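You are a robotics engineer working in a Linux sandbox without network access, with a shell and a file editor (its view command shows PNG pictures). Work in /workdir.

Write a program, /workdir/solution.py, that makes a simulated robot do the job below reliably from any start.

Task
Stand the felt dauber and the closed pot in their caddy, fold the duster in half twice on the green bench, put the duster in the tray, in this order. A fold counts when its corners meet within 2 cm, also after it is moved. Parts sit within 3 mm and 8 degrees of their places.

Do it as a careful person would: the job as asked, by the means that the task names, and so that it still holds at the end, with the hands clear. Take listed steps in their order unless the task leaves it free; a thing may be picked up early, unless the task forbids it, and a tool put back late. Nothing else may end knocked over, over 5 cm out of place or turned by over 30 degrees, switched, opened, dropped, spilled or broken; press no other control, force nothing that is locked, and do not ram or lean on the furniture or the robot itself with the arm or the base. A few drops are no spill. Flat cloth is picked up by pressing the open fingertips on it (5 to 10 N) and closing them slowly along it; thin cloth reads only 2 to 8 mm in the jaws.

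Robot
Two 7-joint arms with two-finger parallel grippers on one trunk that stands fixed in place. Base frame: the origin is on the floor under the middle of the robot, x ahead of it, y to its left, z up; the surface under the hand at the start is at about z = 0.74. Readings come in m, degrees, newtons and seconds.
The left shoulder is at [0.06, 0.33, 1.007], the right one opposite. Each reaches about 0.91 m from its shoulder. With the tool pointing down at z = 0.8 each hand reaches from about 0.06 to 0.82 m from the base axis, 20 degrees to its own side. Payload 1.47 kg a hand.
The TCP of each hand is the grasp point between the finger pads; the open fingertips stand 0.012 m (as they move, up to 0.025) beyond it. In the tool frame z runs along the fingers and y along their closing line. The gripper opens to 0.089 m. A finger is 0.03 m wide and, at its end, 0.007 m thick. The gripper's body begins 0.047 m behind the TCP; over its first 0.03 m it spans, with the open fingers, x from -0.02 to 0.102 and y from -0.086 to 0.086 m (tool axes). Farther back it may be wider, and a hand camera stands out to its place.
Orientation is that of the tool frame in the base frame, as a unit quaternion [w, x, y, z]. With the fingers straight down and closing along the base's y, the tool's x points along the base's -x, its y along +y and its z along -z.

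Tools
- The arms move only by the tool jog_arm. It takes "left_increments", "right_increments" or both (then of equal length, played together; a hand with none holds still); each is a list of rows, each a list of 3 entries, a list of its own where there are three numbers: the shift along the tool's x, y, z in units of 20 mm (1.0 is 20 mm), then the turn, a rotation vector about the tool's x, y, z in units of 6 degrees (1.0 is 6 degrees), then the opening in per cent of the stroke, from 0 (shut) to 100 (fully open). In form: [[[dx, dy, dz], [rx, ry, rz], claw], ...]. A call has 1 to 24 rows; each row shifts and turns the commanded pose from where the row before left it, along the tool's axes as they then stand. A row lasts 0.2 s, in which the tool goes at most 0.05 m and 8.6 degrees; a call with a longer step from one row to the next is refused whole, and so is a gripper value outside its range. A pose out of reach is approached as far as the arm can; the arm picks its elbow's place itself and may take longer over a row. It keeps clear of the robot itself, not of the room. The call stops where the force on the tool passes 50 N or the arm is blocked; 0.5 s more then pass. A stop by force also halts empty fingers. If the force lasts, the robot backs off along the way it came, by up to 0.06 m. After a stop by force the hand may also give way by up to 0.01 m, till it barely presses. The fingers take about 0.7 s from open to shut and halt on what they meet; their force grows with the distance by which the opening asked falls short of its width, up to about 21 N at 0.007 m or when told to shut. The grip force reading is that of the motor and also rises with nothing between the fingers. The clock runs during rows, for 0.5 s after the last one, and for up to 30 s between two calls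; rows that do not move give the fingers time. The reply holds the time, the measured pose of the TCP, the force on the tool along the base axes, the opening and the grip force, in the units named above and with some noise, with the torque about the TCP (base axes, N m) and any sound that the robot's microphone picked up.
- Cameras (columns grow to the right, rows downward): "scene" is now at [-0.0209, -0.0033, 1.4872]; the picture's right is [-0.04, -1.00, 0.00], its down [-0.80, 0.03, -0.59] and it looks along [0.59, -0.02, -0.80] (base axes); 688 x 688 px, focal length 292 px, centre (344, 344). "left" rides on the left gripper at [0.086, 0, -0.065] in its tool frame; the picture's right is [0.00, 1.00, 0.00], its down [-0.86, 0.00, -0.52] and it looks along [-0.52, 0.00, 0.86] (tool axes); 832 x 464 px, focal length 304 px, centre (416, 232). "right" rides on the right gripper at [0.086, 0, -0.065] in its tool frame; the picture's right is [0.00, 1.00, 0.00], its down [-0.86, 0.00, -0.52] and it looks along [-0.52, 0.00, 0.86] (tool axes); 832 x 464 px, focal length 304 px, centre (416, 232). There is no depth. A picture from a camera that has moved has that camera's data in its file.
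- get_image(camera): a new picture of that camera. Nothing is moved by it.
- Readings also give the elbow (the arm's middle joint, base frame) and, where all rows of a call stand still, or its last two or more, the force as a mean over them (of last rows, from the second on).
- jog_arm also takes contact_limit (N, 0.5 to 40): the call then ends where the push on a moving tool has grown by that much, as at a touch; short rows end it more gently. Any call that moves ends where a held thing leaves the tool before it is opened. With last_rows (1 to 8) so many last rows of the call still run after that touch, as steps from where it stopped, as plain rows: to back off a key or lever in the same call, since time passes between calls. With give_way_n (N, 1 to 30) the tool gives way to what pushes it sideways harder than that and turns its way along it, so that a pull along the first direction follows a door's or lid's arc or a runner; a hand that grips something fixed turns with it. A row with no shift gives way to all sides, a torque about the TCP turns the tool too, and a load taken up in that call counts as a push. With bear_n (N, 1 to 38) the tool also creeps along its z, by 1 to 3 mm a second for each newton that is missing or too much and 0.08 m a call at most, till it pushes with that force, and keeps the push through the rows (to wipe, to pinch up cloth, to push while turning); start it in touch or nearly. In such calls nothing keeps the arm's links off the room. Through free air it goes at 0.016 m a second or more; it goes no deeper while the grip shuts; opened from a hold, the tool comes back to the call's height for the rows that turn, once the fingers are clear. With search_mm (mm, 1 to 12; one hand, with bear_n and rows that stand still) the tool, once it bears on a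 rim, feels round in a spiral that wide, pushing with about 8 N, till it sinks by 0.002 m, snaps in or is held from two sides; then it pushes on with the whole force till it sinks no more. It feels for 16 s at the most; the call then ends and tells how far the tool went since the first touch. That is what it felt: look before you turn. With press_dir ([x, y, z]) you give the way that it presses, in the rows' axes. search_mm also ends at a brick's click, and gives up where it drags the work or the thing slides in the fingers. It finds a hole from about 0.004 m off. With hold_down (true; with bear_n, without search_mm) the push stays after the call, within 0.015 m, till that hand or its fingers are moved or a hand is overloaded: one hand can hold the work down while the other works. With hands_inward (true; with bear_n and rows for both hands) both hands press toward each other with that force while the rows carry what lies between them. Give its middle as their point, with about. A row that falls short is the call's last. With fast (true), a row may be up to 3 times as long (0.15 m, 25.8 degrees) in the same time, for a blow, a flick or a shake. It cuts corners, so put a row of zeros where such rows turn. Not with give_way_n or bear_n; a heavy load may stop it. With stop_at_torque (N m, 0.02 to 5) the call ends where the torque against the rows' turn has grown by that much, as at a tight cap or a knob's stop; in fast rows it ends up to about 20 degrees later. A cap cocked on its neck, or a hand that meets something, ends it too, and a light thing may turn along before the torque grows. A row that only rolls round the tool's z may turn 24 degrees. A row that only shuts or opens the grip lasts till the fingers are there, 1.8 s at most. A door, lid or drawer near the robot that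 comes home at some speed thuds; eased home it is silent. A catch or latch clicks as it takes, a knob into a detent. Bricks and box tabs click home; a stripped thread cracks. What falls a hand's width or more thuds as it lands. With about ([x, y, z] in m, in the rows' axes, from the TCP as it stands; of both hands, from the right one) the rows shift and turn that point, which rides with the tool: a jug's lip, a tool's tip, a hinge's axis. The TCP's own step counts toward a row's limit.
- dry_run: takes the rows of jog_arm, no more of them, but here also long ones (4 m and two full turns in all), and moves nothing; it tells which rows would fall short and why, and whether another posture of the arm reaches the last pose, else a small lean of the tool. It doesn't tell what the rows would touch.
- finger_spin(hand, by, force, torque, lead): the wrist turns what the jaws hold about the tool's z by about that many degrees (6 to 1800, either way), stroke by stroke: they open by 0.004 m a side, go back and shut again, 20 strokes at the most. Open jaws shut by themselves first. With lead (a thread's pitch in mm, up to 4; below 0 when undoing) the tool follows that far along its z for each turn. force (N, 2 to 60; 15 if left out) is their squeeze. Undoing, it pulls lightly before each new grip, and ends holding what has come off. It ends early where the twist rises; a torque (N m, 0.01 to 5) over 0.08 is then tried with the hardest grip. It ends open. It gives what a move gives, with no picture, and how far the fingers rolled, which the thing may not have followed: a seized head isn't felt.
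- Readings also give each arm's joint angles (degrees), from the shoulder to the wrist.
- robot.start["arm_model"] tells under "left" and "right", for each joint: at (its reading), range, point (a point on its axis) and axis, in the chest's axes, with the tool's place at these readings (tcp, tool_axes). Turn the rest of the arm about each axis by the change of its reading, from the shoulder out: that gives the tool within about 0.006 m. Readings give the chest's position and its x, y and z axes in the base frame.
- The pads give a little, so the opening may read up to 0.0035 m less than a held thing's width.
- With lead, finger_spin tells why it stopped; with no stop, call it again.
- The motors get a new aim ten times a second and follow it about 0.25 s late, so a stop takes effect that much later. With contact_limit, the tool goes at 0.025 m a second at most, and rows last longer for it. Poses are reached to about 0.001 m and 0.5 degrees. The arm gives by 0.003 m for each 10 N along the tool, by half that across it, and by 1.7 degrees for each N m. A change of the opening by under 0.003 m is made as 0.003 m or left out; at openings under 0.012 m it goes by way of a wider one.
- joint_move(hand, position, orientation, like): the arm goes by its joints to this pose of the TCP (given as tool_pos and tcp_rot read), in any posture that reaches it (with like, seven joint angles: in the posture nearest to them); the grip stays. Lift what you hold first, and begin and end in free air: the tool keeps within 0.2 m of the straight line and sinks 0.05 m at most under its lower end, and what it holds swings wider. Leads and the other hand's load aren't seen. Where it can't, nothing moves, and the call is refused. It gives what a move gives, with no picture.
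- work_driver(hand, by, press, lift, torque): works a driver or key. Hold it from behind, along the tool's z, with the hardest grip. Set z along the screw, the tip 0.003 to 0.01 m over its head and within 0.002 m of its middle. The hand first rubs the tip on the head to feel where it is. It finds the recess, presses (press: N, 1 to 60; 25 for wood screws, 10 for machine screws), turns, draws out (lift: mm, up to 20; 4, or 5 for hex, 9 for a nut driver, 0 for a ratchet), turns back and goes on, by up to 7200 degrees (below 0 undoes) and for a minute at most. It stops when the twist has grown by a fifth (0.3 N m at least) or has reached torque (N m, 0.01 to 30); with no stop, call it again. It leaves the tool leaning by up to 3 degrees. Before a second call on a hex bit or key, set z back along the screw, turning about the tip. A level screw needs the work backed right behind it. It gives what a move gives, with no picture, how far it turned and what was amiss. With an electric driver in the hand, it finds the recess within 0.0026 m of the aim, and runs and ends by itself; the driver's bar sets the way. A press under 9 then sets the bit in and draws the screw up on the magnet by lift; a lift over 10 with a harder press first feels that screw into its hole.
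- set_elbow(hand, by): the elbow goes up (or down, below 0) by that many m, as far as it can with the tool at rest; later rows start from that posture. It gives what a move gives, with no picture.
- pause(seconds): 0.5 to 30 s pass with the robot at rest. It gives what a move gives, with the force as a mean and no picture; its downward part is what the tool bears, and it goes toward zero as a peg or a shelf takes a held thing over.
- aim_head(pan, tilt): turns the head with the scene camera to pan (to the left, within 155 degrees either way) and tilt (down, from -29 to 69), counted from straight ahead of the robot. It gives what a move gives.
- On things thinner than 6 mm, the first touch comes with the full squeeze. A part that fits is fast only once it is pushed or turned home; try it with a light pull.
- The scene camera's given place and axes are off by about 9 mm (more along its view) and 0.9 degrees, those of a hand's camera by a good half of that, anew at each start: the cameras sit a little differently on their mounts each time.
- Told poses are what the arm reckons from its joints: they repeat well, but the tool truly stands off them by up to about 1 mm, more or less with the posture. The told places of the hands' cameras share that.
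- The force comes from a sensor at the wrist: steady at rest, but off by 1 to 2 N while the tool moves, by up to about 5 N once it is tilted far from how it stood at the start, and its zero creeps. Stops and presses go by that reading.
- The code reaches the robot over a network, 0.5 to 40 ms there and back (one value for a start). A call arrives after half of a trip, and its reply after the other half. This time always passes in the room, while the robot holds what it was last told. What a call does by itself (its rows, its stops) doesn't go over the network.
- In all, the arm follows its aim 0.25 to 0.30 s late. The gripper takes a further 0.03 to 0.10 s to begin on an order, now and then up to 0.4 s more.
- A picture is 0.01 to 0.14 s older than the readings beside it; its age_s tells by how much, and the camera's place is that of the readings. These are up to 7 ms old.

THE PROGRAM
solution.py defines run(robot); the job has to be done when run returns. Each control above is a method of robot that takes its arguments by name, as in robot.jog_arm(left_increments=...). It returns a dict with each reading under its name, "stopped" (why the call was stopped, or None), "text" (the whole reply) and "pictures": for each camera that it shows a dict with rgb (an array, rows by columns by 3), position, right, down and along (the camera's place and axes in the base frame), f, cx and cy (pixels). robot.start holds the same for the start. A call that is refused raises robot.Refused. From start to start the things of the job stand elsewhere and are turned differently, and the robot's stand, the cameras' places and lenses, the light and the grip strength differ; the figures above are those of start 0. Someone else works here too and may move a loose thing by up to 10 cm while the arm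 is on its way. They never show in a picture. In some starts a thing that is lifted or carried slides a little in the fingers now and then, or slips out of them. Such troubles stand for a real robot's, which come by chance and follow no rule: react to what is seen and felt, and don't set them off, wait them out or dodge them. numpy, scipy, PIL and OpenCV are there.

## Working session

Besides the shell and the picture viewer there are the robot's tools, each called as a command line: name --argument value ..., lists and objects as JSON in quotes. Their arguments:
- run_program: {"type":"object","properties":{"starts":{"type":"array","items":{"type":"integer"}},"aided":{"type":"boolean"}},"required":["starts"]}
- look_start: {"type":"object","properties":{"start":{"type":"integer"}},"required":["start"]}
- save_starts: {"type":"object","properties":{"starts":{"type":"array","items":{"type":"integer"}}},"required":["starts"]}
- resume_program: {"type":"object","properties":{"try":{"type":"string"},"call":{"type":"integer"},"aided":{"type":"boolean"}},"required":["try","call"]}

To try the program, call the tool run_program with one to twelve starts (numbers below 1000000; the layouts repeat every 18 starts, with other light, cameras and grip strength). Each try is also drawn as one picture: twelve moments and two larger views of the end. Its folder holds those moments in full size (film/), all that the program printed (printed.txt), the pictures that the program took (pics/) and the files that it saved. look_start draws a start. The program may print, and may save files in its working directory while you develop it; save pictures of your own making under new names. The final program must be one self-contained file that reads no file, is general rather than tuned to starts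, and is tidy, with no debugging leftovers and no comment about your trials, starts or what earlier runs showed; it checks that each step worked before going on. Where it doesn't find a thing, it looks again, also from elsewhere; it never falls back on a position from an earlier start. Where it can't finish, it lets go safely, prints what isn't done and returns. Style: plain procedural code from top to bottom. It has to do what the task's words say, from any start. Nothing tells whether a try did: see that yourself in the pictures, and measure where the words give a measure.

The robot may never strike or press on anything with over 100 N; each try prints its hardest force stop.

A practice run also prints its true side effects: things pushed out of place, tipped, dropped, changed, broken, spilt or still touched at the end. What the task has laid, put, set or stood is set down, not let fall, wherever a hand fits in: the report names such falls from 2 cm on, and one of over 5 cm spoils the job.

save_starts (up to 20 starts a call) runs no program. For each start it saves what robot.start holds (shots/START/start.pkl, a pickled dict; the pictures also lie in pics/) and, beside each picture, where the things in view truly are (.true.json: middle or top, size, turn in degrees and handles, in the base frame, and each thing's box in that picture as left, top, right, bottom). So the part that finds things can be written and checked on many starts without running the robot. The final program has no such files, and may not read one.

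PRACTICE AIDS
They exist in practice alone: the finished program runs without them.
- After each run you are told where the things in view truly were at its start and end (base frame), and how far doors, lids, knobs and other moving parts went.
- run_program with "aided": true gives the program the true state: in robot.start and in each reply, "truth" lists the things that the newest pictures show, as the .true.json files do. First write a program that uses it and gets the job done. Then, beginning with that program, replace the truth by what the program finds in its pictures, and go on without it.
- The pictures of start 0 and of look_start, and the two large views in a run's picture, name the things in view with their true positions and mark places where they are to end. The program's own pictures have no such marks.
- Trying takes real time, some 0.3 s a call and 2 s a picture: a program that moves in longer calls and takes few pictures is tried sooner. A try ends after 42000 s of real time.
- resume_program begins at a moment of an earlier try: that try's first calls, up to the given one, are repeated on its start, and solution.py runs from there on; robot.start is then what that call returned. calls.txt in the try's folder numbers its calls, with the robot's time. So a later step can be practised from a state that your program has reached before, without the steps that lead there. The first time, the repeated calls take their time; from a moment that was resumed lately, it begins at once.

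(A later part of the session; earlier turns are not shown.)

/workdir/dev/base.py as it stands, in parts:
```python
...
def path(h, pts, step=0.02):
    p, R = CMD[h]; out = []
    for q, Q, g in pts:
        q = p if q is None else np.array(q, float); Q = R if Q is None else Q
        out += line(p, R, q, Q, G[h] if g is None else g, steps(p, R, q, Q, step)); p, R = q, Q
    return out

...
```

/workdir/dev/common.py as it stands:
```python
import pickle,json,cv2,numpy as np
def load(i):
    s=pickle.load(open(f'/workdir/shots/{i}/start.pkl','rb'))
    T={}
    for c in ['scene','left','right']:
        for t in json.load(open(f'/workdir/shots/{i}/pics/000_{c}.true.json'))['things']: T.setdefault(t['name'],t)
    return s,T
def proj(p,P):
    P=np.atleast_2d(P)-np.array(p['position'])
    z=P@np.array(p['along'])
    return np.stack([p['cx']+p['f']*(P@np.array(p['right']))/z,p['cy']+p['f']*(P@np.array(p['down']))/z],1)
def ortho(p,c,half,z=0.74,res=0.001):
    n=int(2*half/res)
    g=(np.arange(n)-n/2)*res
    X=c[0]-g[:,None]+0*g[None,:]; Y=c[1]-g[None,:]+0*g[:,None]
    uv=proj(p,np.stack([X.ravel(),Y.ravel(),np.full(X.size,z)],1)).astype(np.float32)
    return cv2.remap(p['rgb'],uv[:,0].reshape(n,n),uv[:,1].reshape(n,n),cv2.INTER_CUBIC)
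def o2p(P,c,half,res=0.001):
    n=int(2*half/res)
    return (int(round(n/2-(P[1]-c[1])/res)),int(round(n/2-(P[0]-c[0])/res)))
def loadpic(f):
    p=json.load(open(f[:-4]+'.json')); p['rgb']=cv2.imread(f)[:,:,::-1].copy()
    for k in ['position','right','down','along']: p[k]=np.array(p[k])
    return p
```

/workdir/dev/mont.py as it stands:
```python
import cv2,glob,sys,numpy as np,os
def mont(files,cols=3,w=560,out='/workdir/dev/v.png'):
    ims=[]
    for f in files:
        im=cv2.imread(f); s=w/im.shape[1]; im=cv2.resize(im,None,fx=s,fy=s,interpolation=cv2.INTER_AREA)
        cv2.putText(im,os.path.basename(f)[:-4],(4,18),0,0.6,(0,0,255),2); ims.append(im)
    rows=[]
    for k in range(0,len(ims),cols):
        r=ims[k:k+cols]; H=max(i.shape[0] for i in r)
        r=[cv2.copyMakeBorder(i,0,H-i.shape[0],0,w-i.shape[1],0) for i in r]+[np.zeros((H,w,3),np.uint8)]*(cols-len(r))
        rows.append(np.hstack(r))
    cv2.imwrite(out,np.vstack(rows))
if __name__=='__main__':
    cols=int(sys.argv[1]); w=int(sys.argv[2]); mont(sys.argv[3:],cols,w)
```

```bash
cd /workdir; for s in 1 3; do cut -c1-230 runs/009_start$s/printed.txt | head -44; echo ------; done
```

```text
SHORT ['right hand out of reach, approached as far as the arm can: row 10 (row 10: joint 2, 7 at its end (1 is at the shoulder); short by 0.021 m and 8.0 degrees)']
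SHORT ['right hand out of reach, approached as far as the arm can: row 1 (row 1: joint 2, 7 at its end (1 is at the shoulder); short by 0.032 m and 6.0 degrees)']
    felt dauber ([0.398, -0.358, 0.767], 0, [0.74, 0.794]) [0.4091, -0.3837, 0.9141] [0.4, 0.2, 0.6] 0.0 None
SHORT ['right hand out of reach, approached as far as the arm can: row 1 (row 1: joint 2, 7 at its end (1 is at the shoulder); short by 0.02 m and 7.0 degrees)']
SHORT ['right hand out of reach, approached as far as the arm can: row 1 (row 1: joint 2, 7 at its end (1 is at the shoulder); short by 0.035 m and 8.0 degrees)']
SHORT ['right hand out of reach, approached as far as the arm can: row 1 (row 1: joint 2, 7 at its end (1 is at the shoulder); short by 0.035 m and 6.0 degrees)']
SHORT ['right hand out of reach, approached as far as the arm can: row 1 (row 1: joint 2, 7 at its end (1 is at the shoulder); short by 0.003 m and 1.0 degrees)']
    felt dauber ([0.398, -0.358, 0.767], 0, [0.74, 0.794]) [0.4061, -0.3833, 0.9123] [0.1, 0.0, 0.2] 0.0 None
SHORT ['right hand out of reach, approached as far as the arm can: row 1 (row 1: joint 2, 7 at its end (1 is at the shoulder); short by 0.033 m and 7.0 degrees)']
    felt dauber ([0.398, -0.358, 0.767], 0, [0.74, 0.794]) [0.405, -0.3833, 0.9122] [0.0, -0.1, 0.1] 0.044 None
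SHORT ['right hand out of reach, approached as far as the arm can: row 1 (row 1: joint 2, 7 at its end (1 is at the shoulder); short by 0.038 m and 3.0 degrees)']
SHORT ['right hand out of reach, approached as far as the arm can: row 1 (row 1: joint 2, 7 at its end (1 is at the shoulder); short by 0.035 m and 3.0 degrees)']
    turned pot ([0.304, -0.088, 0.759], 0, [0.74, 0.778]) [0.4016, -0.3793, 0.9122] [0.0, -0.1, 0.0] 0.0 None
SHORT ['right hand out of reach, approached as far as the arm can: row 1 (row 1: joint 2, 7 at its end (1 is at the shoulder); short by 0.037 m and 3.0 degrees)']
SHORT ['right hand out of reach, approached as far as the arm can: row 1 (row 1: joint 2, 7 at its end (1 is at the shoulder); short by 0.032 m and 4.0 degrees)']
SHORT ['right hand out of reach, approached as far as the arm can: row 1 (row 1: joint 2, 7 at its end (1 is at the shoulder); short by 0.038 m and 4.0 degrees)']
SHORT ['right hand out of reach, approached as far as the arm can: row 1 (row 1: joint 2, 7 at its end (1 is at the shoulder); short by 0.003 m and 0.0 degrees)']
    turned pot ([0.304, -0.088, 0.759], 0, [0.74, 0.778]) [0.3986, -0.3763, 0.9108] [0.4, -0.1, 0.4] 0.0 None
SHORT ['right hand out of reach, approached as far as the arm can: row 1 (row 1: joint 2, 7 at its end (1 is at the shoulder); short by 0.031 m and 4.0 degrees)']
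    turned pot ([0.304, -0.088, 0.759], 0, [0.74, 0.778]) [0.399, -0.3756, 0.911] [0.4, -0.2, 0.1] 0.0712 None
SHORT ['right hand out of reach, approached as far as the arm can: row 1 (row 1: joint 2, 7 at its end (1 is at the shoulder); short by 0.034 m and 4.0 degrees)']
SHORT ['right hand out of reach, approached as far as the arm can: row 1 (row 1: joint 2, 7 at its end (1 is at the shoulder); short by 0.033 m and 4.0 degrees)']
    turned lid ([0.295, -0.236, 0.756], 0, [0.74, 0.772]) [0.394, -0.3729, 0.9099] [0.5, 0.0, 0.6] 0.0 None
SHORT ['right hand out of reach, approached as far as the arm can: row 1 (row 1: joint 2, 7 at its end (1 is at the shoulder); short by 0.033 m and 4.0 degrees)']
SHORT ['right hand out of reach, approached as far as the arm can: row 1 (row 1: joint 2, 7 at its end (1 is at the shoulder); short by 0.039 m and 5.0 degrees)']
SHORT ['right hand out of reach, approached as far as the arm can: row 1 (row 1: joint 2, 7 at its end (1 is at the shoulder); short by 0.033 m and 4.0 degrees)']
SHORT ['right hand out of reach, approached as far as the arm can: row 1 (row 1: joint 2, 7 at its end (1 is at the shoulder); short by 0.003 m and 0.0 degrees)']
    turned lid ([0.295, -0.236, 0.756], 0, [0.74, 0.772]) [0.3905, -0.371, 0.9088] [0.0, 0.1, 0.2] 0.0 None
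SHORT ['right hand out of reach, approached as far as the arm can: row 1 (row 1: joint 2, 7 at its end (1 is at the shoulder); short by 0.038 m and 5.0 degrees)']
    turned lid ([0.295, -0.236, 0.756], 0, [0.74, 0.772]) [0.3894, -0.3698, 0.909] [0.1, 0.1, 0.5] 0.044 None
[ 0.47722906 -0.00105346] [ 0.30241503 -0.04422007] 13.870504046477782
above t 33.7 L [0.4771, -0.0005, 0.7752] [-0.1, 0.1, 0.1] 0.0445 0.1 | R [0.3894, -0.3699, 0.909] [0.3, 0.2, 0.1] 0.044 0.0 None
      [[0.436, 0.053, 0.741], [0.492, -0.004, 0.742], [0.294, -0.011, 0.741], [0.383, 0.107, 0.741]] 0.26 0.811
touch t 35.0 L [0.4777, -0.0008, 0.7663] [0.1, -0.3, 1.8] 0.0445 0.1 | R [0.3894, -0.3698, 0.909] [0.2, 0.2, 0.2] 0.044 0.0 stopped in row 4 (left hand): the force on the tool changed by as much as was asked; the commanded pose no
      [[0.441, 0.054, 0.741], [0.492, -0.005, 0.746], [0.294, -0.011, 0.741], [0.383, 0.107, 0.741]] 0.26 0.81
pinched t 39.6 L [0.4785, -0.0005, 0.7668] [0.1, 1.5, 6.7] 0.0015 27.8 | R [0.3893, -0.3698, 0.909] [0.2, 0.1, 0.1] 0.044 0.1 None
      [[0.451, 0.044, 0.74], [0.488, 0.002, 0.752], [0.294, -0.011, 0.741], [0.382, 0.107, 0.741]] 0.26 0.806
SHORT ["right hand out of reach, approached as far as the arm can: row 10 (row 10: the arm would meet the robot's body; short by 0.022 m and 7.0 degrees)"]
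SHORT ["right hand out of reach, approached as far as the arm can: row 1 (row 1: the arm would meet the robot's body; short by 0.039 m and 4.0 degrees)"]
SHORT ["right hand out of reach, approached as far as the arm can: row 1 (row 1: the arm would meet the robot's body; short by 0.038 m and 3.0 degrees)"]
above t 43.6 L [0.4785, -0.0006, 0.7668] [0.3, 1.2, 6.8] 0.0015 27.2 | R [0.3184, -0.1853, 0.9021] [0.5, -0.1, 0.0] 0.044 0.0 None
      [[0.451, 0.044, 0.74], [0.488, 0.002, 0.752], [0.294, -0.011, 0.741], [0.382, 0.107, 0.741]] 0.26 0.806
SHORT ["right hand out of reach, approached as far as the arm can: row 1 (row 1: the arm would meet the robot's body; short by 0.005 m and 0.0 degrees)"]
touch t 44.4 L [0.4785, -0.0006, 0.7668] [0.1, 1.3, 6.8] 0.0015 27.8 | R [0.3184, -0.1853, 0.9021] [0.5, -0.1, 0.1] 0.044 0.1 None
------
    felt dauber ([0.384, -0.203, 0.767], 1, [0.74, 0.794]) [0.3839, -0.2029, 0.787] [0.2, -0.2, 0.2] 0.0192 None
    felt dauber ([0.4, -0.143, 0.781], 1, [0.754, 0.809]) [0.4002, -0.1432, 0.8011] [-0.4, -0.8, 1.1] 0.0192 es on the row's line, as far along as the tool got
    felt dauber ([0.4, -0.143, 0.771], 0, [0.744, 0.798]) [0.3995, -0.143, 0.8704] [-0.1, -0.1, -0.3] 0.0449 None
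    turned pot ([0.301, -0.05, 0.759], 0, [0.74, 0.778]) [0.3008, -0.0503, 0.7813] [0.2, -0.1, -0.1] 0.0488 None
    turned pot ([0.4, -0.071, 0.763], 0, [0.744, 0.782]) [0.3999, -0.0716, 0.7856] [-0.1, -0.4, 0.2] 0.0488 es on the row's line, as far along as the tool got
    turned pot ([0.4, -0.071, 0.763], 0, [0.744, 0.782]) [0.3995, -0.0726, 0.8704] [0.0, 0.2, 0.2] 0.0708 None
    turned lid ([0.371, 0.063, 0.756], 0, [0.74, 0.772]) [0.3712, 0.0628, 0.7845] [0.1, 0.2, 0.4] 0.018 None
    turned lid ([0.4, -0.072, 0.79], 1, [0.774, 0.807]) [0.4006, -0.0718, 0.8186] [0.1, -0.6, 1.0] 0.018 es on the row's line, as far along as the tool got
    turned lid ([0.4, -0.072, 0.79], 0, [0.774, 0.806]) [0.3989, -0.0736, 0.8694] [0.3, 0.0, -0.3] 0.0449 None
[0.53703348 0.17704446] [0.33991275 0.18816107] -3.227772414309463
above t 41.9 L [0.5378, 0.1778, 0.775] [0.4, -0.1, 0.2] 0.0444 0.0 | R [0.3991, -0.0735, 0.8702] [0.0, 0.2, 0.1] 0.0449 0.0 None
      [[0.507, 0.252, 0.741], [0.553, 0.179, 0.741], [0.335, 0.225, 0.741], [0.469, 0.322, 0.741]] 0.29 0.796
touch t 43.2 L [0.5371, 0.1762, 0.766] [0.1, -0.2, 0.7] 0.0444 0.1 | R [0.3991, -0.0736, 0.8702] [0.0, -0.1, 0.0] 0.0449 0.1 stopped in row 4 (left hand): the force on the tool changed by as much as was asked; the commanded pose n
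      [[0.507, 0.252, 0.741], [0.554, 0.177, 0.741], [0.335, 0.225, 0.741], [0.469, 0.322, 0.741]] 0.29 0.795
pinched t 47.7 L [0.5384, 0.1776, 0.7666] [0.3, 0.3, 6.8] 0.0 20.2 | R [0.3991, -0.0736, 0.8702] [0.2, 0.0, -0.1] 0.0449 0.0 None
      [[0.516, 0.244, 0.741], [0.551, 0.16, 0.741], [0.334, 0.225, 0.741], [0.469, 0.322, 0.741]] 0.29 0.791
SHORT ['right hand out of reach, approached as far as the arm can: row 10 (row 10: the arm would meet the other arm; short by 0.014 m and 7.0 degrees)']
SHORT ['right hand out of reach, approached as far as the arm can: row 1 (row 1: the arm would meet the other arm; short by 0.035 m and 4.0 degrees)']
SHORT ['right hand out of reach, approached as far as the arm can: row 1 (row 1: the arm would meet the other arm; short by 0.035 m and 3.0 degrees)']
above t 51.7 L [0.5384, 0.1776, 0.7666] [0.3, 0.3, 6.8] 0.0 20.4 | R [0.3487, 0.0597, 0.8954] [0.0, -0.3, -0.1] 0.0449 0.2 None
      [[0.516, 0.244, 0.741], [0.551, 0.16, 0.741], [0.334, 0.225, 0.741], [0.469, 0.322, 0.741]] 0.29 0.791
SHORT ['right hand out of reach, approached as far as the arm can: row 1 (row 1: the arm would meet the other arm; short by 0.005 m and 0.0 degrees)']
touch t 52.4 L [0.5384, 0.1776, 0.7666] [0.4, 0.3, 6.9] 0.0 20.3 | R [0.3487, 0.0597, 0.8954] [0.2, -0.2, 0.1] 0.0449 0.0 None
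      [[0.516, 0.244, 0.741], [0.551, 0.16, 0.741], [0.334, 0.225, 0.741], [0.469, 0.322, 0.741]] 0.29 0.791
pinched t 56.4 L [0.5385, 0.1776, 0.7666] [0.3, 0.3, 7.0] 0.0 20.5 | R [0.349, 0.0592, 0.8481] [0.2, 0.0, 0.2] 0.0 20.0 None
      [[0.516, 0.244, 0.741], [0.551, 0.16, 0.741], [0.334, 0.225, 0.741], [0.469, 0.322, 0.741]] 0.29 0.791
up t 58.3 L [0.5357, 0.1759, 0.8564] [0.0, -0.3, 0.0] 0.0 20.6 | R [0.3403, 0.1887, 0.8593] [0.5, -0.1, -0.4] 0.0 20.5 None
      [[0.516, 0.244, 0.741], [0.546, 0.152, 0.741], [0.335, 0.225, 0.741], [0.469, 0.322, 0.741]] 0.29 0.791
SHORT ['right hand out of reach, approached as far as the arm can: row 12 (row 12: the arm is stretched; short by 0.005 m and 0.0 degrees)']
turned t 61.4 L [0.4685, 0.3477, 1.0964] [0.0, 0.0, -0.2] 0.0 20.4 | R [0.4672, 0.1517, 1.0954] [0.1, -0.4, -0.3] 0.0 20.0 None
      [[0.516, 0.244, 0.741], [0.546, 0.152, 0.741], [0.335, 0.225, 0.741], [0.469, 0.322, 0.741]] 0.29 0.791
r0.109 t 63.0 L [0.4707, 0.3578, 1.1003] [0.2, -0.1, -0.1] 0.0 20.0 | R [0.4694, 0.1414, 1.1003] [-0.1, 0.1, -0.4] 0.0 20.6 None
      [[0.516, 0.244, 0.741], [0.546, 0.152, 0.741], [0.335, 0.225, 0.741], [0.469, 0.322, 0.741]] 0.29 0.791
r0.119 t 64.5 L [0.4702, 0.3685, 1.1003] [0.2, -0.1, 0.0] 0.0 20.7 | R [0.4695, 0.1314, 1.1002] [0.2, 0.0, 0.0] 0.0 20.7 None
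      [[0.516, 0.244, 0.741], [0.546, 0.152, 0.741], [0.335, 0.225, 0.741], [0.469, 0.322, 0.741]] 0.29 0.791
r0.129 t 66.0 L [0.4703, 0.3777, 1.1003] [0.2, 0.1, -0.2] 0.0 20.2 | R [0.4693, 0.121, 1.1006] [0.3, 0.0, -0.4] 0.0 20.6 None
      [[0.516, 0.244, 0.741], [0.546, 0.152, 0.741], [0.335, 0.225, 0.741], [0.469, 0.322, 0.741]] 0.29 0.791
r0.139 t 67.5 L [0.4706, 0.3881, 1.1002] [0.2, -0.1, 0.1] 0.0 20.5 | R [0.47, 0.1111, 1.1008] [0.1, 0.1, 0.0] 0.0 20.4 None
      [[0.516, 0.244, 0.741], [0.546, 0.152, 0.741], [0.335, 0.225, 0.741], [0.469, 0.322, 0.741]] 0.29 0.791
r0.149 t 69.0 L [0.4706, 0.3983, 1.1] [0.1, -0.1, -0.1] 0.0 20.1 | R [0.4697, 0.1015, 1.1009] [-0.1, -0.1, 0.0] 0.0 20.3 None
      [[0.516, 0.244, 0.741], [0.546, 0.152, 0.741], [0.335, 0.225, 0.741], [0.469, 0.322, 0.741]] 0.29 0.791
r0.159 t 70.6 L [0.4705, 0.4078, 1.1003] [0.1, 0.0, 0.2] 0.0 20.6 | R [0.4692, 0.0919, 1.1006] [0.1, -0.2, -0.1] 0.0 20.3 None
      [[0.516, 0.244, 0.741], [0.546, 0.152, 0.741], [0.335, 0.225, 0.741], [0.469, 0.322, 0.741]] 0.29 0.791
r0.169 t 72.1 L [0.4705, 0.4178, 1.1003] [0.2, 0.0, -0.1] 0.0 20.9 | R [0.4695, 0.0818, 1.1013] [0.0, 0.2, -0.1] 0.0 20.1 None
------
```

View /workdir/runs/009_start1/film.png

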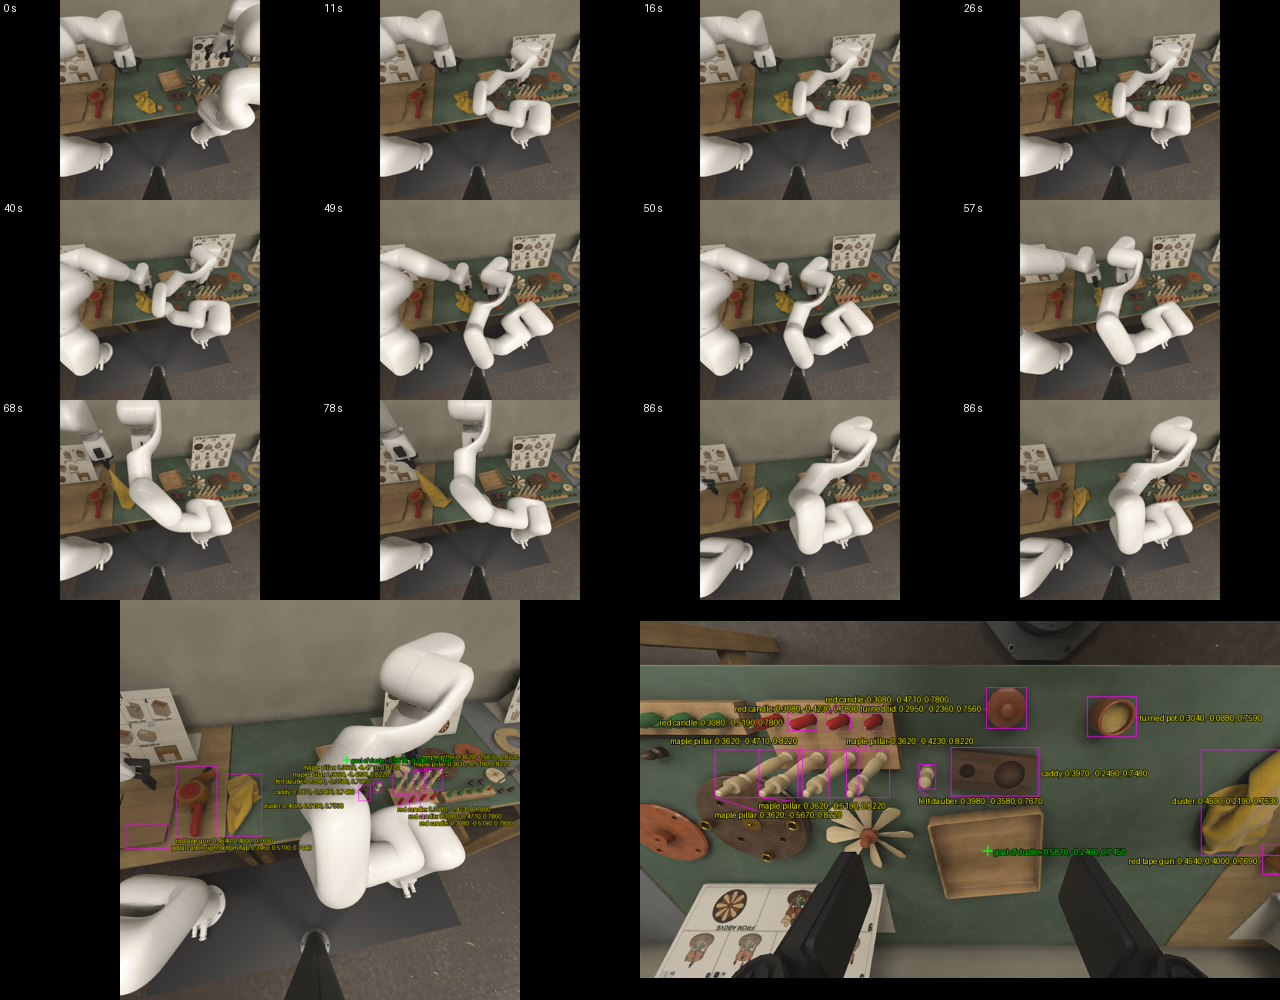

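```bash
cd /workdir; python3 -c "
import sys; sys.path.insert(0,'dev')
from common import *
for i in range(18):
    s,T=load(i)
    print(i,s['left_tool_pos'],s['left_joint angles'],'|',s['right_tool_pos'],s['right_tcp_rot'],s['right_joint angles'])
s,T=load(0)
print(s.keys())
for h in ('left','right'):
    m=s['arm_model'][h]
    print(h); print(m)
"; head -20 runs/009_start1/calls.txt | cut -c1-200
```

```text
0 [0.379, 0.0984, 1.0779] [43.2, -16.5, -6.2, 115.6, -1.8, 80.8, -142.4] | [0.39, -0.2495, 1.0622] [0.0, 0.001, 1.0, 0.0] [74.2, -41.5, -42.4, 125.5, -26.6, 87.8, -139.1]
1 [0.4556, 0.0805, 1.0399] [28.9, -2.3, 3.2, 107.5, 0.1, 74.8, -147.9] | [0.448, -0.4542, 1.0792] [0.0, 0.002, 1.0, 0.0] [-68.9, -20.0, 42.6, 112.6, 13.5, 82.5, 150.3]
2 [0.4557, 0.0803, 1.0283] [28.8, -2.1, 3.4, 109.2, 0.1, 72.9, -147.9] | [0.4982, -0.3244, 0.9902] [0.0, 0.001, 1.0, 0.0] [84.9, -30.3, -71.8, 118.9, -30.0, 73.8, -155.0]
3 [0.4534, 0.2036, 1.005] [78.5, -21.9, -53.3, 122.9, -18.3, 71.5, -146.6] | [0.4255, -0.1828, 1.0512] [0.002, 0.001, 1.0, -0.001] [83.0, -28.2, -49.0, 119.3, -21.3, 80.6, -138.7]
4 [0.3811, 0.0894, 1.0643] [49.7, -15.4, -11.2, 116.6, -3.0, 78.6, -140.4] | [0.4593, -0.4074, 0.9839] [-0.001, -0.002, 1.0, 0.0] [-59.4, -17.9, 44.0, 127.0, 13.4, 66.7, 157.6]
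5 [0.4491, 0.1104, 0.9998] [26.6, -5.6, 2.7, 117.7, 0.2, 67.8, -150.8] | [0.4582, -0.4011, 1.0889] [0.0, 0.0, 1.0, 0.004] [-61.2, -20.3, 41.8, 111.4, 13.8, 84.4, 157.4]
6 [0.4352, 0.1576, 1.0205] [39.7, -12.9, -13.6, 121.3, -3.2, 71.3, -152.6] | [0.4026, -0.228, 1.0745] [0.001, 0.0, 1.0, 0.0] [77.5, -37.0, -43.8, 120.9, -24.6, 87.7, -139.0]
7 [0.4423, 0.1353, 1.0072] [40.2, -9.4, -12.4, 120.2, -2.1, 68.9, -151.3] | [0.463, -0.2513, 1.0] [0.0, 0.001, 1.0, 0.0] [92.8, -39.9, -64.9, 122.2, -36.2, 79.8, -138.3]
8 [0.4592, 0.0567, 1.0192] [29.2, 1.1, 5.2, 107.1, -0.1, 71.8, -145.7] | [0.4483, -0.4582, 1.0602] [0.0, 0.001, 1.0, 0.0] [-84.5, -26.4, 53.6, 115.0, 21.2, 82.0, 143.0]
9 [0.3761, 0.1095, 1.081] [60.5, -19.5, -21.1, 116.4, -7.0, 82.1, -138.5] | [0.4335, -0.1623, 1.0306] [0.0, 0.0, 1.0, 0.0] [82.9, -22.5, -50.1, 119.9, -17.6, 75.6, -140.5]
10 [0.3901, 0.0379, 1.0485] [33.6, -7.6, 7.3, 111.8, 1.0, 75.8, -139.3] | [0.4132, -0.3381, 1.0307] [0.0, 0.001, 1.0, 0.0] [71.8, -48.6, -51.5, 127.4, -36.0, 88.2, -146.6]
11 [0.4439, 0.1303, 1.0506] [58.7, -10.5, -28.5, 113.0, -5.1, 76.3, -148.3] | [0.4161, -0.3335, 1.0543] [-0.002, 0.001, 1.0, 0.0] [-64.9, -39.9, 46.6, 124.0, 27.8, 86.5, 152.2]
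12 [0.3835, 0.081, 1.0538] [37.5, -13.7, 0.1, 117.0, 0.0, 76.8, -142.4] | [0.5501, -0.3456, 1.0101] [0.001, 0.002, 1.0, 0.0] [101.8, -33.7, -85.7, 104.8, -34.2, 80.0, -156.2]
13 [0.3901, 0.0253, 1.0817] [37.2, -5.8, 5.1, 104.5, 0.6, 81.4, -137.9] | [0.3798, -0.2647, 1.0901] [0.001, 0.001, 1.0, 0.0] [74.0, -44.2, -40.2, 122.4, -26.9, 93.7, -139.1]
14 [0.4486, 0.1121, 1.0486] [32.1, -6.7, -2.7, 110.9, -0.3, 75.8, -150.6] | [0.4241, -0.1857, 1.0685] [0.001, 0.001, 1.0, 0.001] [82.4, -28.3, -47.8, 116.8, -20.7, 83.4, -139.2]
15 [0.4474, 0.1203, 1.0037] [29.6, -6.8, -1.1, 118.3, -0.1, 68.5, -151.4] | [0.4282, -0.1755, 1.0379] [0.0, 0.0, 1.0, 0.0] [77.5, -23.6, -45.9, 120.6, -17.2, 76.9, -141.9]
16 [0.4289, 0.1723, 1.0708] [73.4, -21.7, -41.6, 115.3, -14.2, 81.3, -143.9] | [0.433, -0.2294, 1.0637] [0.0, 0.0, 1.0, -0.001] [78.3, -31.0, -48.8, 118.2, -23.0, 84.0, -143.5]
17 [0.3906, 0.0272, 1.0825] [35.1, -6.0, 6.9, 104.5, 0.7, 81.4, -138.2] | [0.3952, -0.2396, 1.0874] [0.0, -0.001, 1.0, 0.0] [76.1, -38.8, -42.0, 120.1, -24.8, 90.6, -139.4]
dict_keys(['stopped', 'text', 'time', 'left_tool_pos', 'left_tcp_rot', 'left_force', 'left_torque', 'left_grip_width', 'left_grip_force', 'left_joint angles', 'left_elbow', 'right_tool_pos', 'right_tcp_rot', 'right_force', 'right_torque', 'right_grip_width', 'right_grip_force', 'right_joint angles', 'right_elbow', 'chest position', 'chest axes', 'head pan, tilt', 'pictures', 'arm_model'])
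left
{'at': [43.25, -16.51, -6.2, 115.6, -1.78, 80.83, -142.42], 'range': [[-175.0, 175.0], [-116.0, 118.0], [-175.0, 175.0], [-3.0, 181.0], [-175.0, 175.0], [-95.0, 178.0], [-175.0, 175.0]], 'point': [[0.06, 0.33, 0.0], [0.06, 0.33, 0.0], [-0.0006, 0.3871, 0.2809], [0.0397, 0.3569, 0.2958], [0.3189, 0.145, 0.3176], [0.3189, 0.145, 0.3176], [0.3791, 0.0987, 0.2206]], 'axis': [[0.0, 0.0, -1.0], [0.6852, 0.7284, 0.0], [0.207, -0.1947, -0.9588], [0.6058, 0.795, -0.0307], [-0.7823, 0.6022, 0.1595], [0.61, 0.7924, -0.0001], [0.0002, 0.0, 1.0]], 'slides': [False, False, False, False, False, False, False], 'tcp': [0.379, 0.0987, 0.0708], 'tool_axes': [[-1.0, 0.0002, 0.0002], [0.0002, 1.0, 0.0], [-0.0002, 0.0, -1.0]]}
right
{'at': [74.18, -41.5, -42.4, 125.53, -26.58, 87.83, -139.08], 'range': [[-175.0, 175.0], [-116.0, 118.0], [-175.0, 175.0], [-3.0, 181.0], [-175.0, 175.0], [-95.0, 178.0], [-175.0, 175.0]], 'point': [[0.06, -0.33, 0.0], [0.06, -0.33, 0.0], [0.0071, -0.5168, 0.2194], [0.049, -0.4985, 0.2451], [0.3325, -0.2991, 0.3017], [0.3325, -0.2991, 0.3017], [0.39, -0.2493, 0.2048]], 'axis': [[0.0, 0.0, 1.0], [-0.9621, 0.2727, 0.0], [-0.1807, -0.6375, 0.7489], [-0.5728, 0.6872, 0.4468], [0.7556, 0.6539, -0.0371], [-0.6544, 0.7561, -0.0004], [0.0008, 0.0002, -1.0]], 'slides': [False, False, False, False, False, False, False], 'tcp': [0.3901, -0.2493, 0.055], 'tool_axes': [[-1.0, 0.0008, -0.0008], [0.0008, 1.0, 0.0002], [0.0008, 0.0002, -1.0]]}
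1 2.8 s jog_arm
2 3.5 s jog_arm
3 4.7 s jog_arm
4 5.4 s jog_arm
5 6.2 s jog_arm
6 6.9 s jog_arm
7 7.7 s jog_arm
8 8.8 s jog_arm
9 9.6 s jog_arm
10 10.8 s jog_arm
11 11.6 s jog_arm
12 12.9 s jog_arm
13 13.7 s jog_arm
14 14.4 s jog_arm
15 15.2 s jog_arm
16 15.9 s jog_arm
17 17.2 s jog_arm
18 18.0 s jog_arm
19 18.7 s jog_arm
20 19.5 s jog_arm
```

```bash
cd /workdir; ls runs/009_start3/film runs/009_start3/pics; sed -n 30,44p runs/009_start3/calls.txt; python3 dev/mont.py 3 520 runs/009_start3/film/0[4-9]*.png
```

```text
runs/009_start3/film:
00_0s.png
01_11s.png
02_16s.png
03_27s.png
04_34s.png
05_48s.png
06_56s.png
07_61s.png
08_68s.png
09_74s.png
10_81s.png
11_83s.png

runs/009_start3/pics:
000_left.json
000_left.png
000_right.json
000_right.png
000_scene.json
000_scene.png
034_scene.json
034_scene.png
049_scene.json
049_scene.png
053_scene.json
053_scene.png
064_scene.json
064_scene.png
069_scene.json
069_scene.png
30 39.9 s jog_arm
31 40.9 s jog_arm
32 41.9 s jog_arm
33 43.2 s jog_arm
34 47.7 s jog_arm
35 50.3 s jog_arm
36 51.0 s jog_arm
37 51.7 s jog_arm
38 52.4 s jog_arm
39 56.4 s jog_arm
40 56.4 s get_image
41 58.3 s jog_arm
42 61.4 s jog_arm
43 61.4 s get_image
44 63.0 s jog_arm
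```

View /workdir/runs/009_start3/film.png

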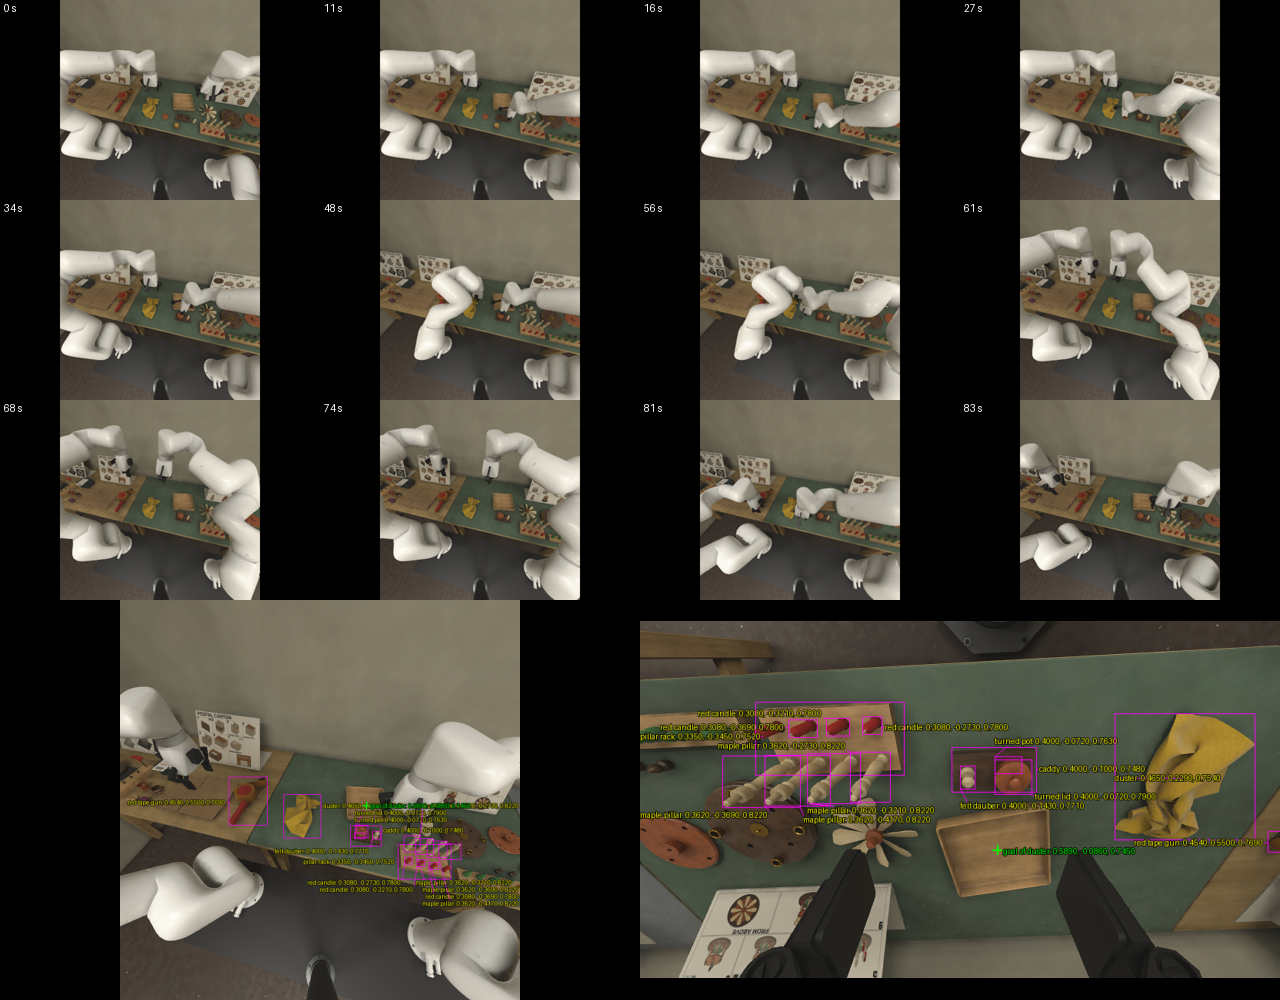

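```bash
cd /workdir; cp dev/base.py dev/base_old.py; cat > dev/motion.py <<'EOF'
import numpy as np, cv2, time, pickle
from scipy.spatial.transform import Rotation as Rot
from scipy.optimize import least_squares

SIDE = {'left': 1, 'right': -1}
S = {}
AIM = {}


def note(reply):
    S['reply'] = reply
    return reply


def pos(hand): return np.array(S['reply'][hand + '_tool_pos'], float)
def width(hand): return S['reply'][hand + '_grip_width']
def force(hand): return np.array(S['reply'][hand + '_force'], float)


def rot(hand):
    w, x, y, z = S['reply'][hand + '_tcp_rot']
    return Rot.from_quat([x, y, z, w]).as_matrix()


def frame(pose):
    """Tool axes of a pose [x, y, z, yaw, lean x, lean y, opening]; the fingertips lean that way."""
    lean = Rot.from_rotvec(np.radians([pose[5], -pose[4], 0]))
    return (lean * Rot.from_euler('z', pose[3], degrees=True)).as_matrix() @ np.diag([-1., 1, -1])


def measured(hand):
    R, old = rot(hand), AIM[hand]
    tip = R[:, 2]
    lean = np.degrees(np.arccos(np.clip(-tip[2], -1, 1))) * tip[:2] / max(np.hypot(*tip[:2]), 1e-9)
    Z = Rot.from_rotvec(np.radians([-lean[1], lean[0], 0])).as_matrix() @ R
    yaw = np.degrees(np.arctan2(-Z[1, 0], -Z[0, 0]))
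    return np.r_[pos(hand), old[3] + (yaw - old[3] + 180) % 360 - 180, lean, old[6]]


def forward(hand, joints):
    """Elbow, TCP and tool axes at these joint angles."""
    model = S['model'][hand]
    turns = Rot.from_rotvec(np.array(model['axis']) * np.radians(np.array(joints) - model['at'])[:, None]).as_matrix()
    R, t = np.eye(3), np.array(S['chest'], float)
    for k, (turn, point) in enumerate(zip(turns, np.array(model['point']))):
        if k == 3:
            elbow = R @ point + t
        t = t + R @ (point - turn @ point)
        R = R @ turn
    return elbow, R @ model['tcp'] + t, R @ np.array(model['tool_axes']).T


def posture(hand, pose, out=30):
    """Joint angles that reach the pose with the elbow swung outward, or None."""
    side, R = SIDE[hand], frame(pose)
    shoulder = np.array(S['chest']) + S['model'][hand]['point'][0]
    ray = pose[:3] - 0.247 * R[:, 2] - shoulder
    bearing = np.degrees(np.arctan2(ray[1], ray[0]))
    ray = ray / np.linalg.norm(ray)
    outward = side * np.cross([0, 0, 1], ray)
    outward /= np.linalg.norm(outward)
    up = side * np.cross(ray, outward)
    normal = outward * np.cos(np.radians(out)) - up * np.sin(np.radians(out))

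    def error(joints):
        elbow, tcp, axes = forward(hand, joints)
        return np.r_[tcp - pose[:3], 0.3 * Rot.from_matrix(R.T @ axes).as_rotvec(), 0.05 * (elbow - shoulder) @ normal]

    limits = np.array(S['model'][hand]['range']) + [6, -6]
    guess = [-side * bearing - 70, 30, 70, 105, -25, 85, side * (pose[3] - bearing) - 165]
    fit = least_squares(error, np.clip(guess, limits[:, 0] + 1, limits[:, 1] - 1), bounds=limits.T, x_scale=50, max_nfev=40)
    return fit.x if np.linalg.norm(fit.fun[:6]) < 0.001 else None


def pose_of(hand, xy=None, z=None, yaw=None, lean=None, grip=None, base=None):
    pose = np.array(AIM[hand] if base is None else base, float)
    for value, place in ((xy, slice(0, 2)), (z, 2), (yaw, 3), (lean, slice(4, 6)), (grip, 6)):
        if value is not None:
            pose[place] = value
    return pose


def swing(hand, pose, out=30):
    joints = posture(hand, pose, out)
    if joints is None:
        print('NO POSTURE', hand, pose.round(3)); return False
    x, y, z, w = Rot.from_matrix(frame(pose)).as_quat()
    try:
        note(S['robot'].joint_move(hand=hand, position=pose[:3].tolist(), orientation=[w, x, y, z], like=joints.tolist()))
    except S['robot'].Refused as e:
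        print('REFUSED', hand, pose.round(3), e); return False
    AIM[hand] = np.r_[pose[:6], AIM[hand][6]]
    return True


def play(paths, **options):
    """Runs equally long lists of poses. True if they were run to the end."""
    for first in range(0, len(next(iter(paths.values()))), 24):
        rows = {}
        for hand, poses in paths.items():
            rows[hand + '_increments'] = []
            for pose in poses[first:first + 24]:
                R = frame(AIM[hand])
                turn = np.degrees(Rot.from_matrix(R.T @ frame(pose)).as_rotvec())
                rows[hand + '_increments'].append([(R.T @ (pose[:3] - AIM[hand][:3]) / 0.02).tolist(), (turn / 6).tolist(), float(np.clip(pose[6], 0, 100))])
                AIM[hand] = pose
        reply = note(S['robot'].jog_arm(**rows, **options))
        short = 'out of reach' in reply['text']
        if short: print('SHORT', [l[-110:] for l in reply['text'].split('\n') if 'out of reach' in l])
        if reply['stopped'] and 'contact_limit' not in options: print('STOP', reply['stopped'][:150])
        if reply['stopped'] or short or 'bear_n' in options:
            for hand in paths:
                AIM[hand] = measured(hand)
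        if reply['stopped'] or short:
            return False
    return True


def travel(ways, step=0.035, rest=0, **options):
    """Takes one or both hands in step through their lists of poses."""
    paths = {hand: [AIM[hand]] for hand in ways}
    for goals in zip(*ways.values()):
        moves = [goal - paths[hand][-1] for hand, goal in zip(ways, goals)]
        count = max(max(np.linalg.norm(d[:3]) / step, (abs(d[3]) + np.hypot(d[4], d[5])) / 8, 1) for d in moves)
        for hand, goal in zip(ways, goals):
            paths[hand] += list(np.linspace(paths[hand][-1], goal, int(np.ceil(count - 1e-6)) + 1)[1:])
    return play({hand: path[1:] + [path[-1]] * rest for hand, path in paths.items()}, **options)


def move(hand, xy=None, z=None, yaw=None, lean=None, grip=None, **options):
    return travel({hand: [pose_of(hand, xy, z, yaw, lean, grip)]}, **options)


def begin(robot):
    S.update(robot=robot, model=robot.start.get('arm_model') or pickle.loads(MODEL), chest=robot.start['chest position'])
    note(robot.start)
    for hand, side in SIDE.items():
        j = robot.start[hand + '_joint angles']
        p = pos(hand) - [0.06, side * 0.33, 0]
        shut = S['reply'][hand + '_grip_force'] > 5
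        AIM[hand] = np.array([0, 0, 0, np.degrees(np.arctan2(p[1], p[0])) + side * (j[6] + 170), 0, 0, 0 if shut else min(100, width(hand) / 0.000888)])
        AIM[hand] = measured(hand)
EOF
python3 - <<'EOF'
import sys; sys.path.insert(0,'dev')
from common import *
import pickle
s,T=load(0)
open('dev/model.py','w').write('MODEL = '+repr(pickle.dumps(s['arm_model']))+'\n')
exec(open('dev/motion.py').read()); exec(open('dev/model.py').read())
np.set_printoptions(suppress=True,precision=3,linewidth=150)
class R: start=s
begin(R); print(AIM)
for i in (1,3,12):
    s2,_=load(i)
    for h in SIDE:
        e,t,A=forward(h,s2[h+'_joint angles']); print(e-s2[h+'_elbow'],t-s2[h+'_tool_pos'],A.ravel().round(2))
t0=time.time()
for h,sg in SIDE.items():
  for p in [(0.3,0.1,0.77,90),(0.5,0.1,0.77,180),(0.7,0.1,0.77,270),(0.25,0.3,0.8,90),(0.5,-0.1,1.1,0),(0.5,0.3,1.1,20),(0.3,-0.1,0.77,-20),(0.45,0.1,0.8,300)]:
    pose=np.array([p[0],p[1]*sg,p[2],p[3]*sg,0,0,0]); j=posture(h,pose)
    print(h,p,j if j is None else (j.round(0),forward(h,j)[0]))
print(time.time()-t0)
EOF
```

```text
{'left': array([  0.379,   0.098,   1.078,   0.   ,   0.   ,   0.   , 100.   ]), 'right': array([  0.39 ,  -0.249,   1.062,  -0.115,   0.   ,   0.   , 100.   ])}
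[ 0.  0. -0.] [0.    0.001 0.   ] [-1. -0.  0. -0.  1.  0. -0.  0. -1.]
[ 0.     0.    -0.001] [0.    0.001 0.   ] [-1.  0.  0.  0.  1. -0. -0. -0. -1.]
[ 0.     0.    -0.001] [-0.     0.001 -0.   ] [-1. -0. -0. -0.  1. -0.  0. -0. -1.]
[ 0.     0.    -0.001] [ 0. -0. -0.] [-1.  0.  0.  0.  1.  0. -0.  0. -1.]
[0. 0. 0.] [-0. -0. -0.] [-1.  0. -0.  0.  1.  0.  0.  0. -1.]
[-0. -0. -0.] [0.    0.001 0.   ] [-1.  0.  0.  0.  1.  0. -0.  0. -1.]
left (0.3, 0.1, 0.77, 90) (array([-50.,  29.,  86., 153., -53.,  37.,  -8.]), array([0.192, 0.407, 1.262]))
left (0.5, 0.1, 0.77, 180) (array([-22.,  36.,  51., 120., -42.,  44.,  56.]), array([0.26 , 0.365, 1.225]))
left (0.7, 0.1, 0.77, 270) (array([  2.,  60.,  31.,  65., -30.,  63., 123.]), array([0.335, 0.294, 1.114]))
left (0.25, 0.3, 0.8, 90) None
left (0.5, -0.1, 1.1, 0) (array([  25.,   41.,   45.,   43.,  -29.,  103., -125.]), array([0.244, 0.202, 1.203]))
left (0.5, 0.3, 1.1, 20) (array([  79.,  -19.,  -63.,  102.,  -17.,   87., -142.]), array([0.092, 0.411, 1.292]))
left (0.3, -0.1, 0.77, -20) (array([  11.,   36.,   52.,  121.,  -42.,   43., -110.]), array([0.246, 0.253, 1.226]))
left (0.45, 0.1, 0.8, 300) (array([-21.,  20.,  51., 131., -26.,  39., 169.]), array([0.199, 0.339, 1.27 ]))
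right (0.3, 0.1, 0.77, 90) (array([-50.,  29.,  86., 153., -53.,  37.,  -8.]), array([ 0.192, -0.407,  1.262]))
right (0.5, 0.1, 0.77, 180) (array([-22.,  36.,  51., 120., -42.,  44.,  56.]), array([ 0.26 , -0.365,  1.225]))
right (0.7, 0.1, 0.77, 270) (array([  2.,  60.,  31.,  65., -30.,  63., 123.]), array([ 0.335, -0.294,  1.114]))
right (0.25, 0.3, 0.8, 90) None
right (0.5, -0.1, 1.1, 0) (array([  25.,   41.,   45.,   43.,  -29.,  103., -125.]), array([ 0.244, -0.202,  1.203]))
right (0.5, 0.3, 1.1, 20) (array([  87.,  -26.,  -66.,  102.,  -23.,   89., -136.]), array([ 0.103, -0.44 ,  1.28 ]))
right (0.3, -0.1, 0.77, -20) (array([  11.,   36.,   52.,  121.,  -42.,   43., -110.]), array([ 0.246, -0.253,  1.226]))
right (0.45, 0.1, 0.8, 300) (array([-21.,  20.,  51., 131., -26.,  39., 169.]), array([ 0.199, -0.339,  1.27 ]))
0.27962589263916016
```

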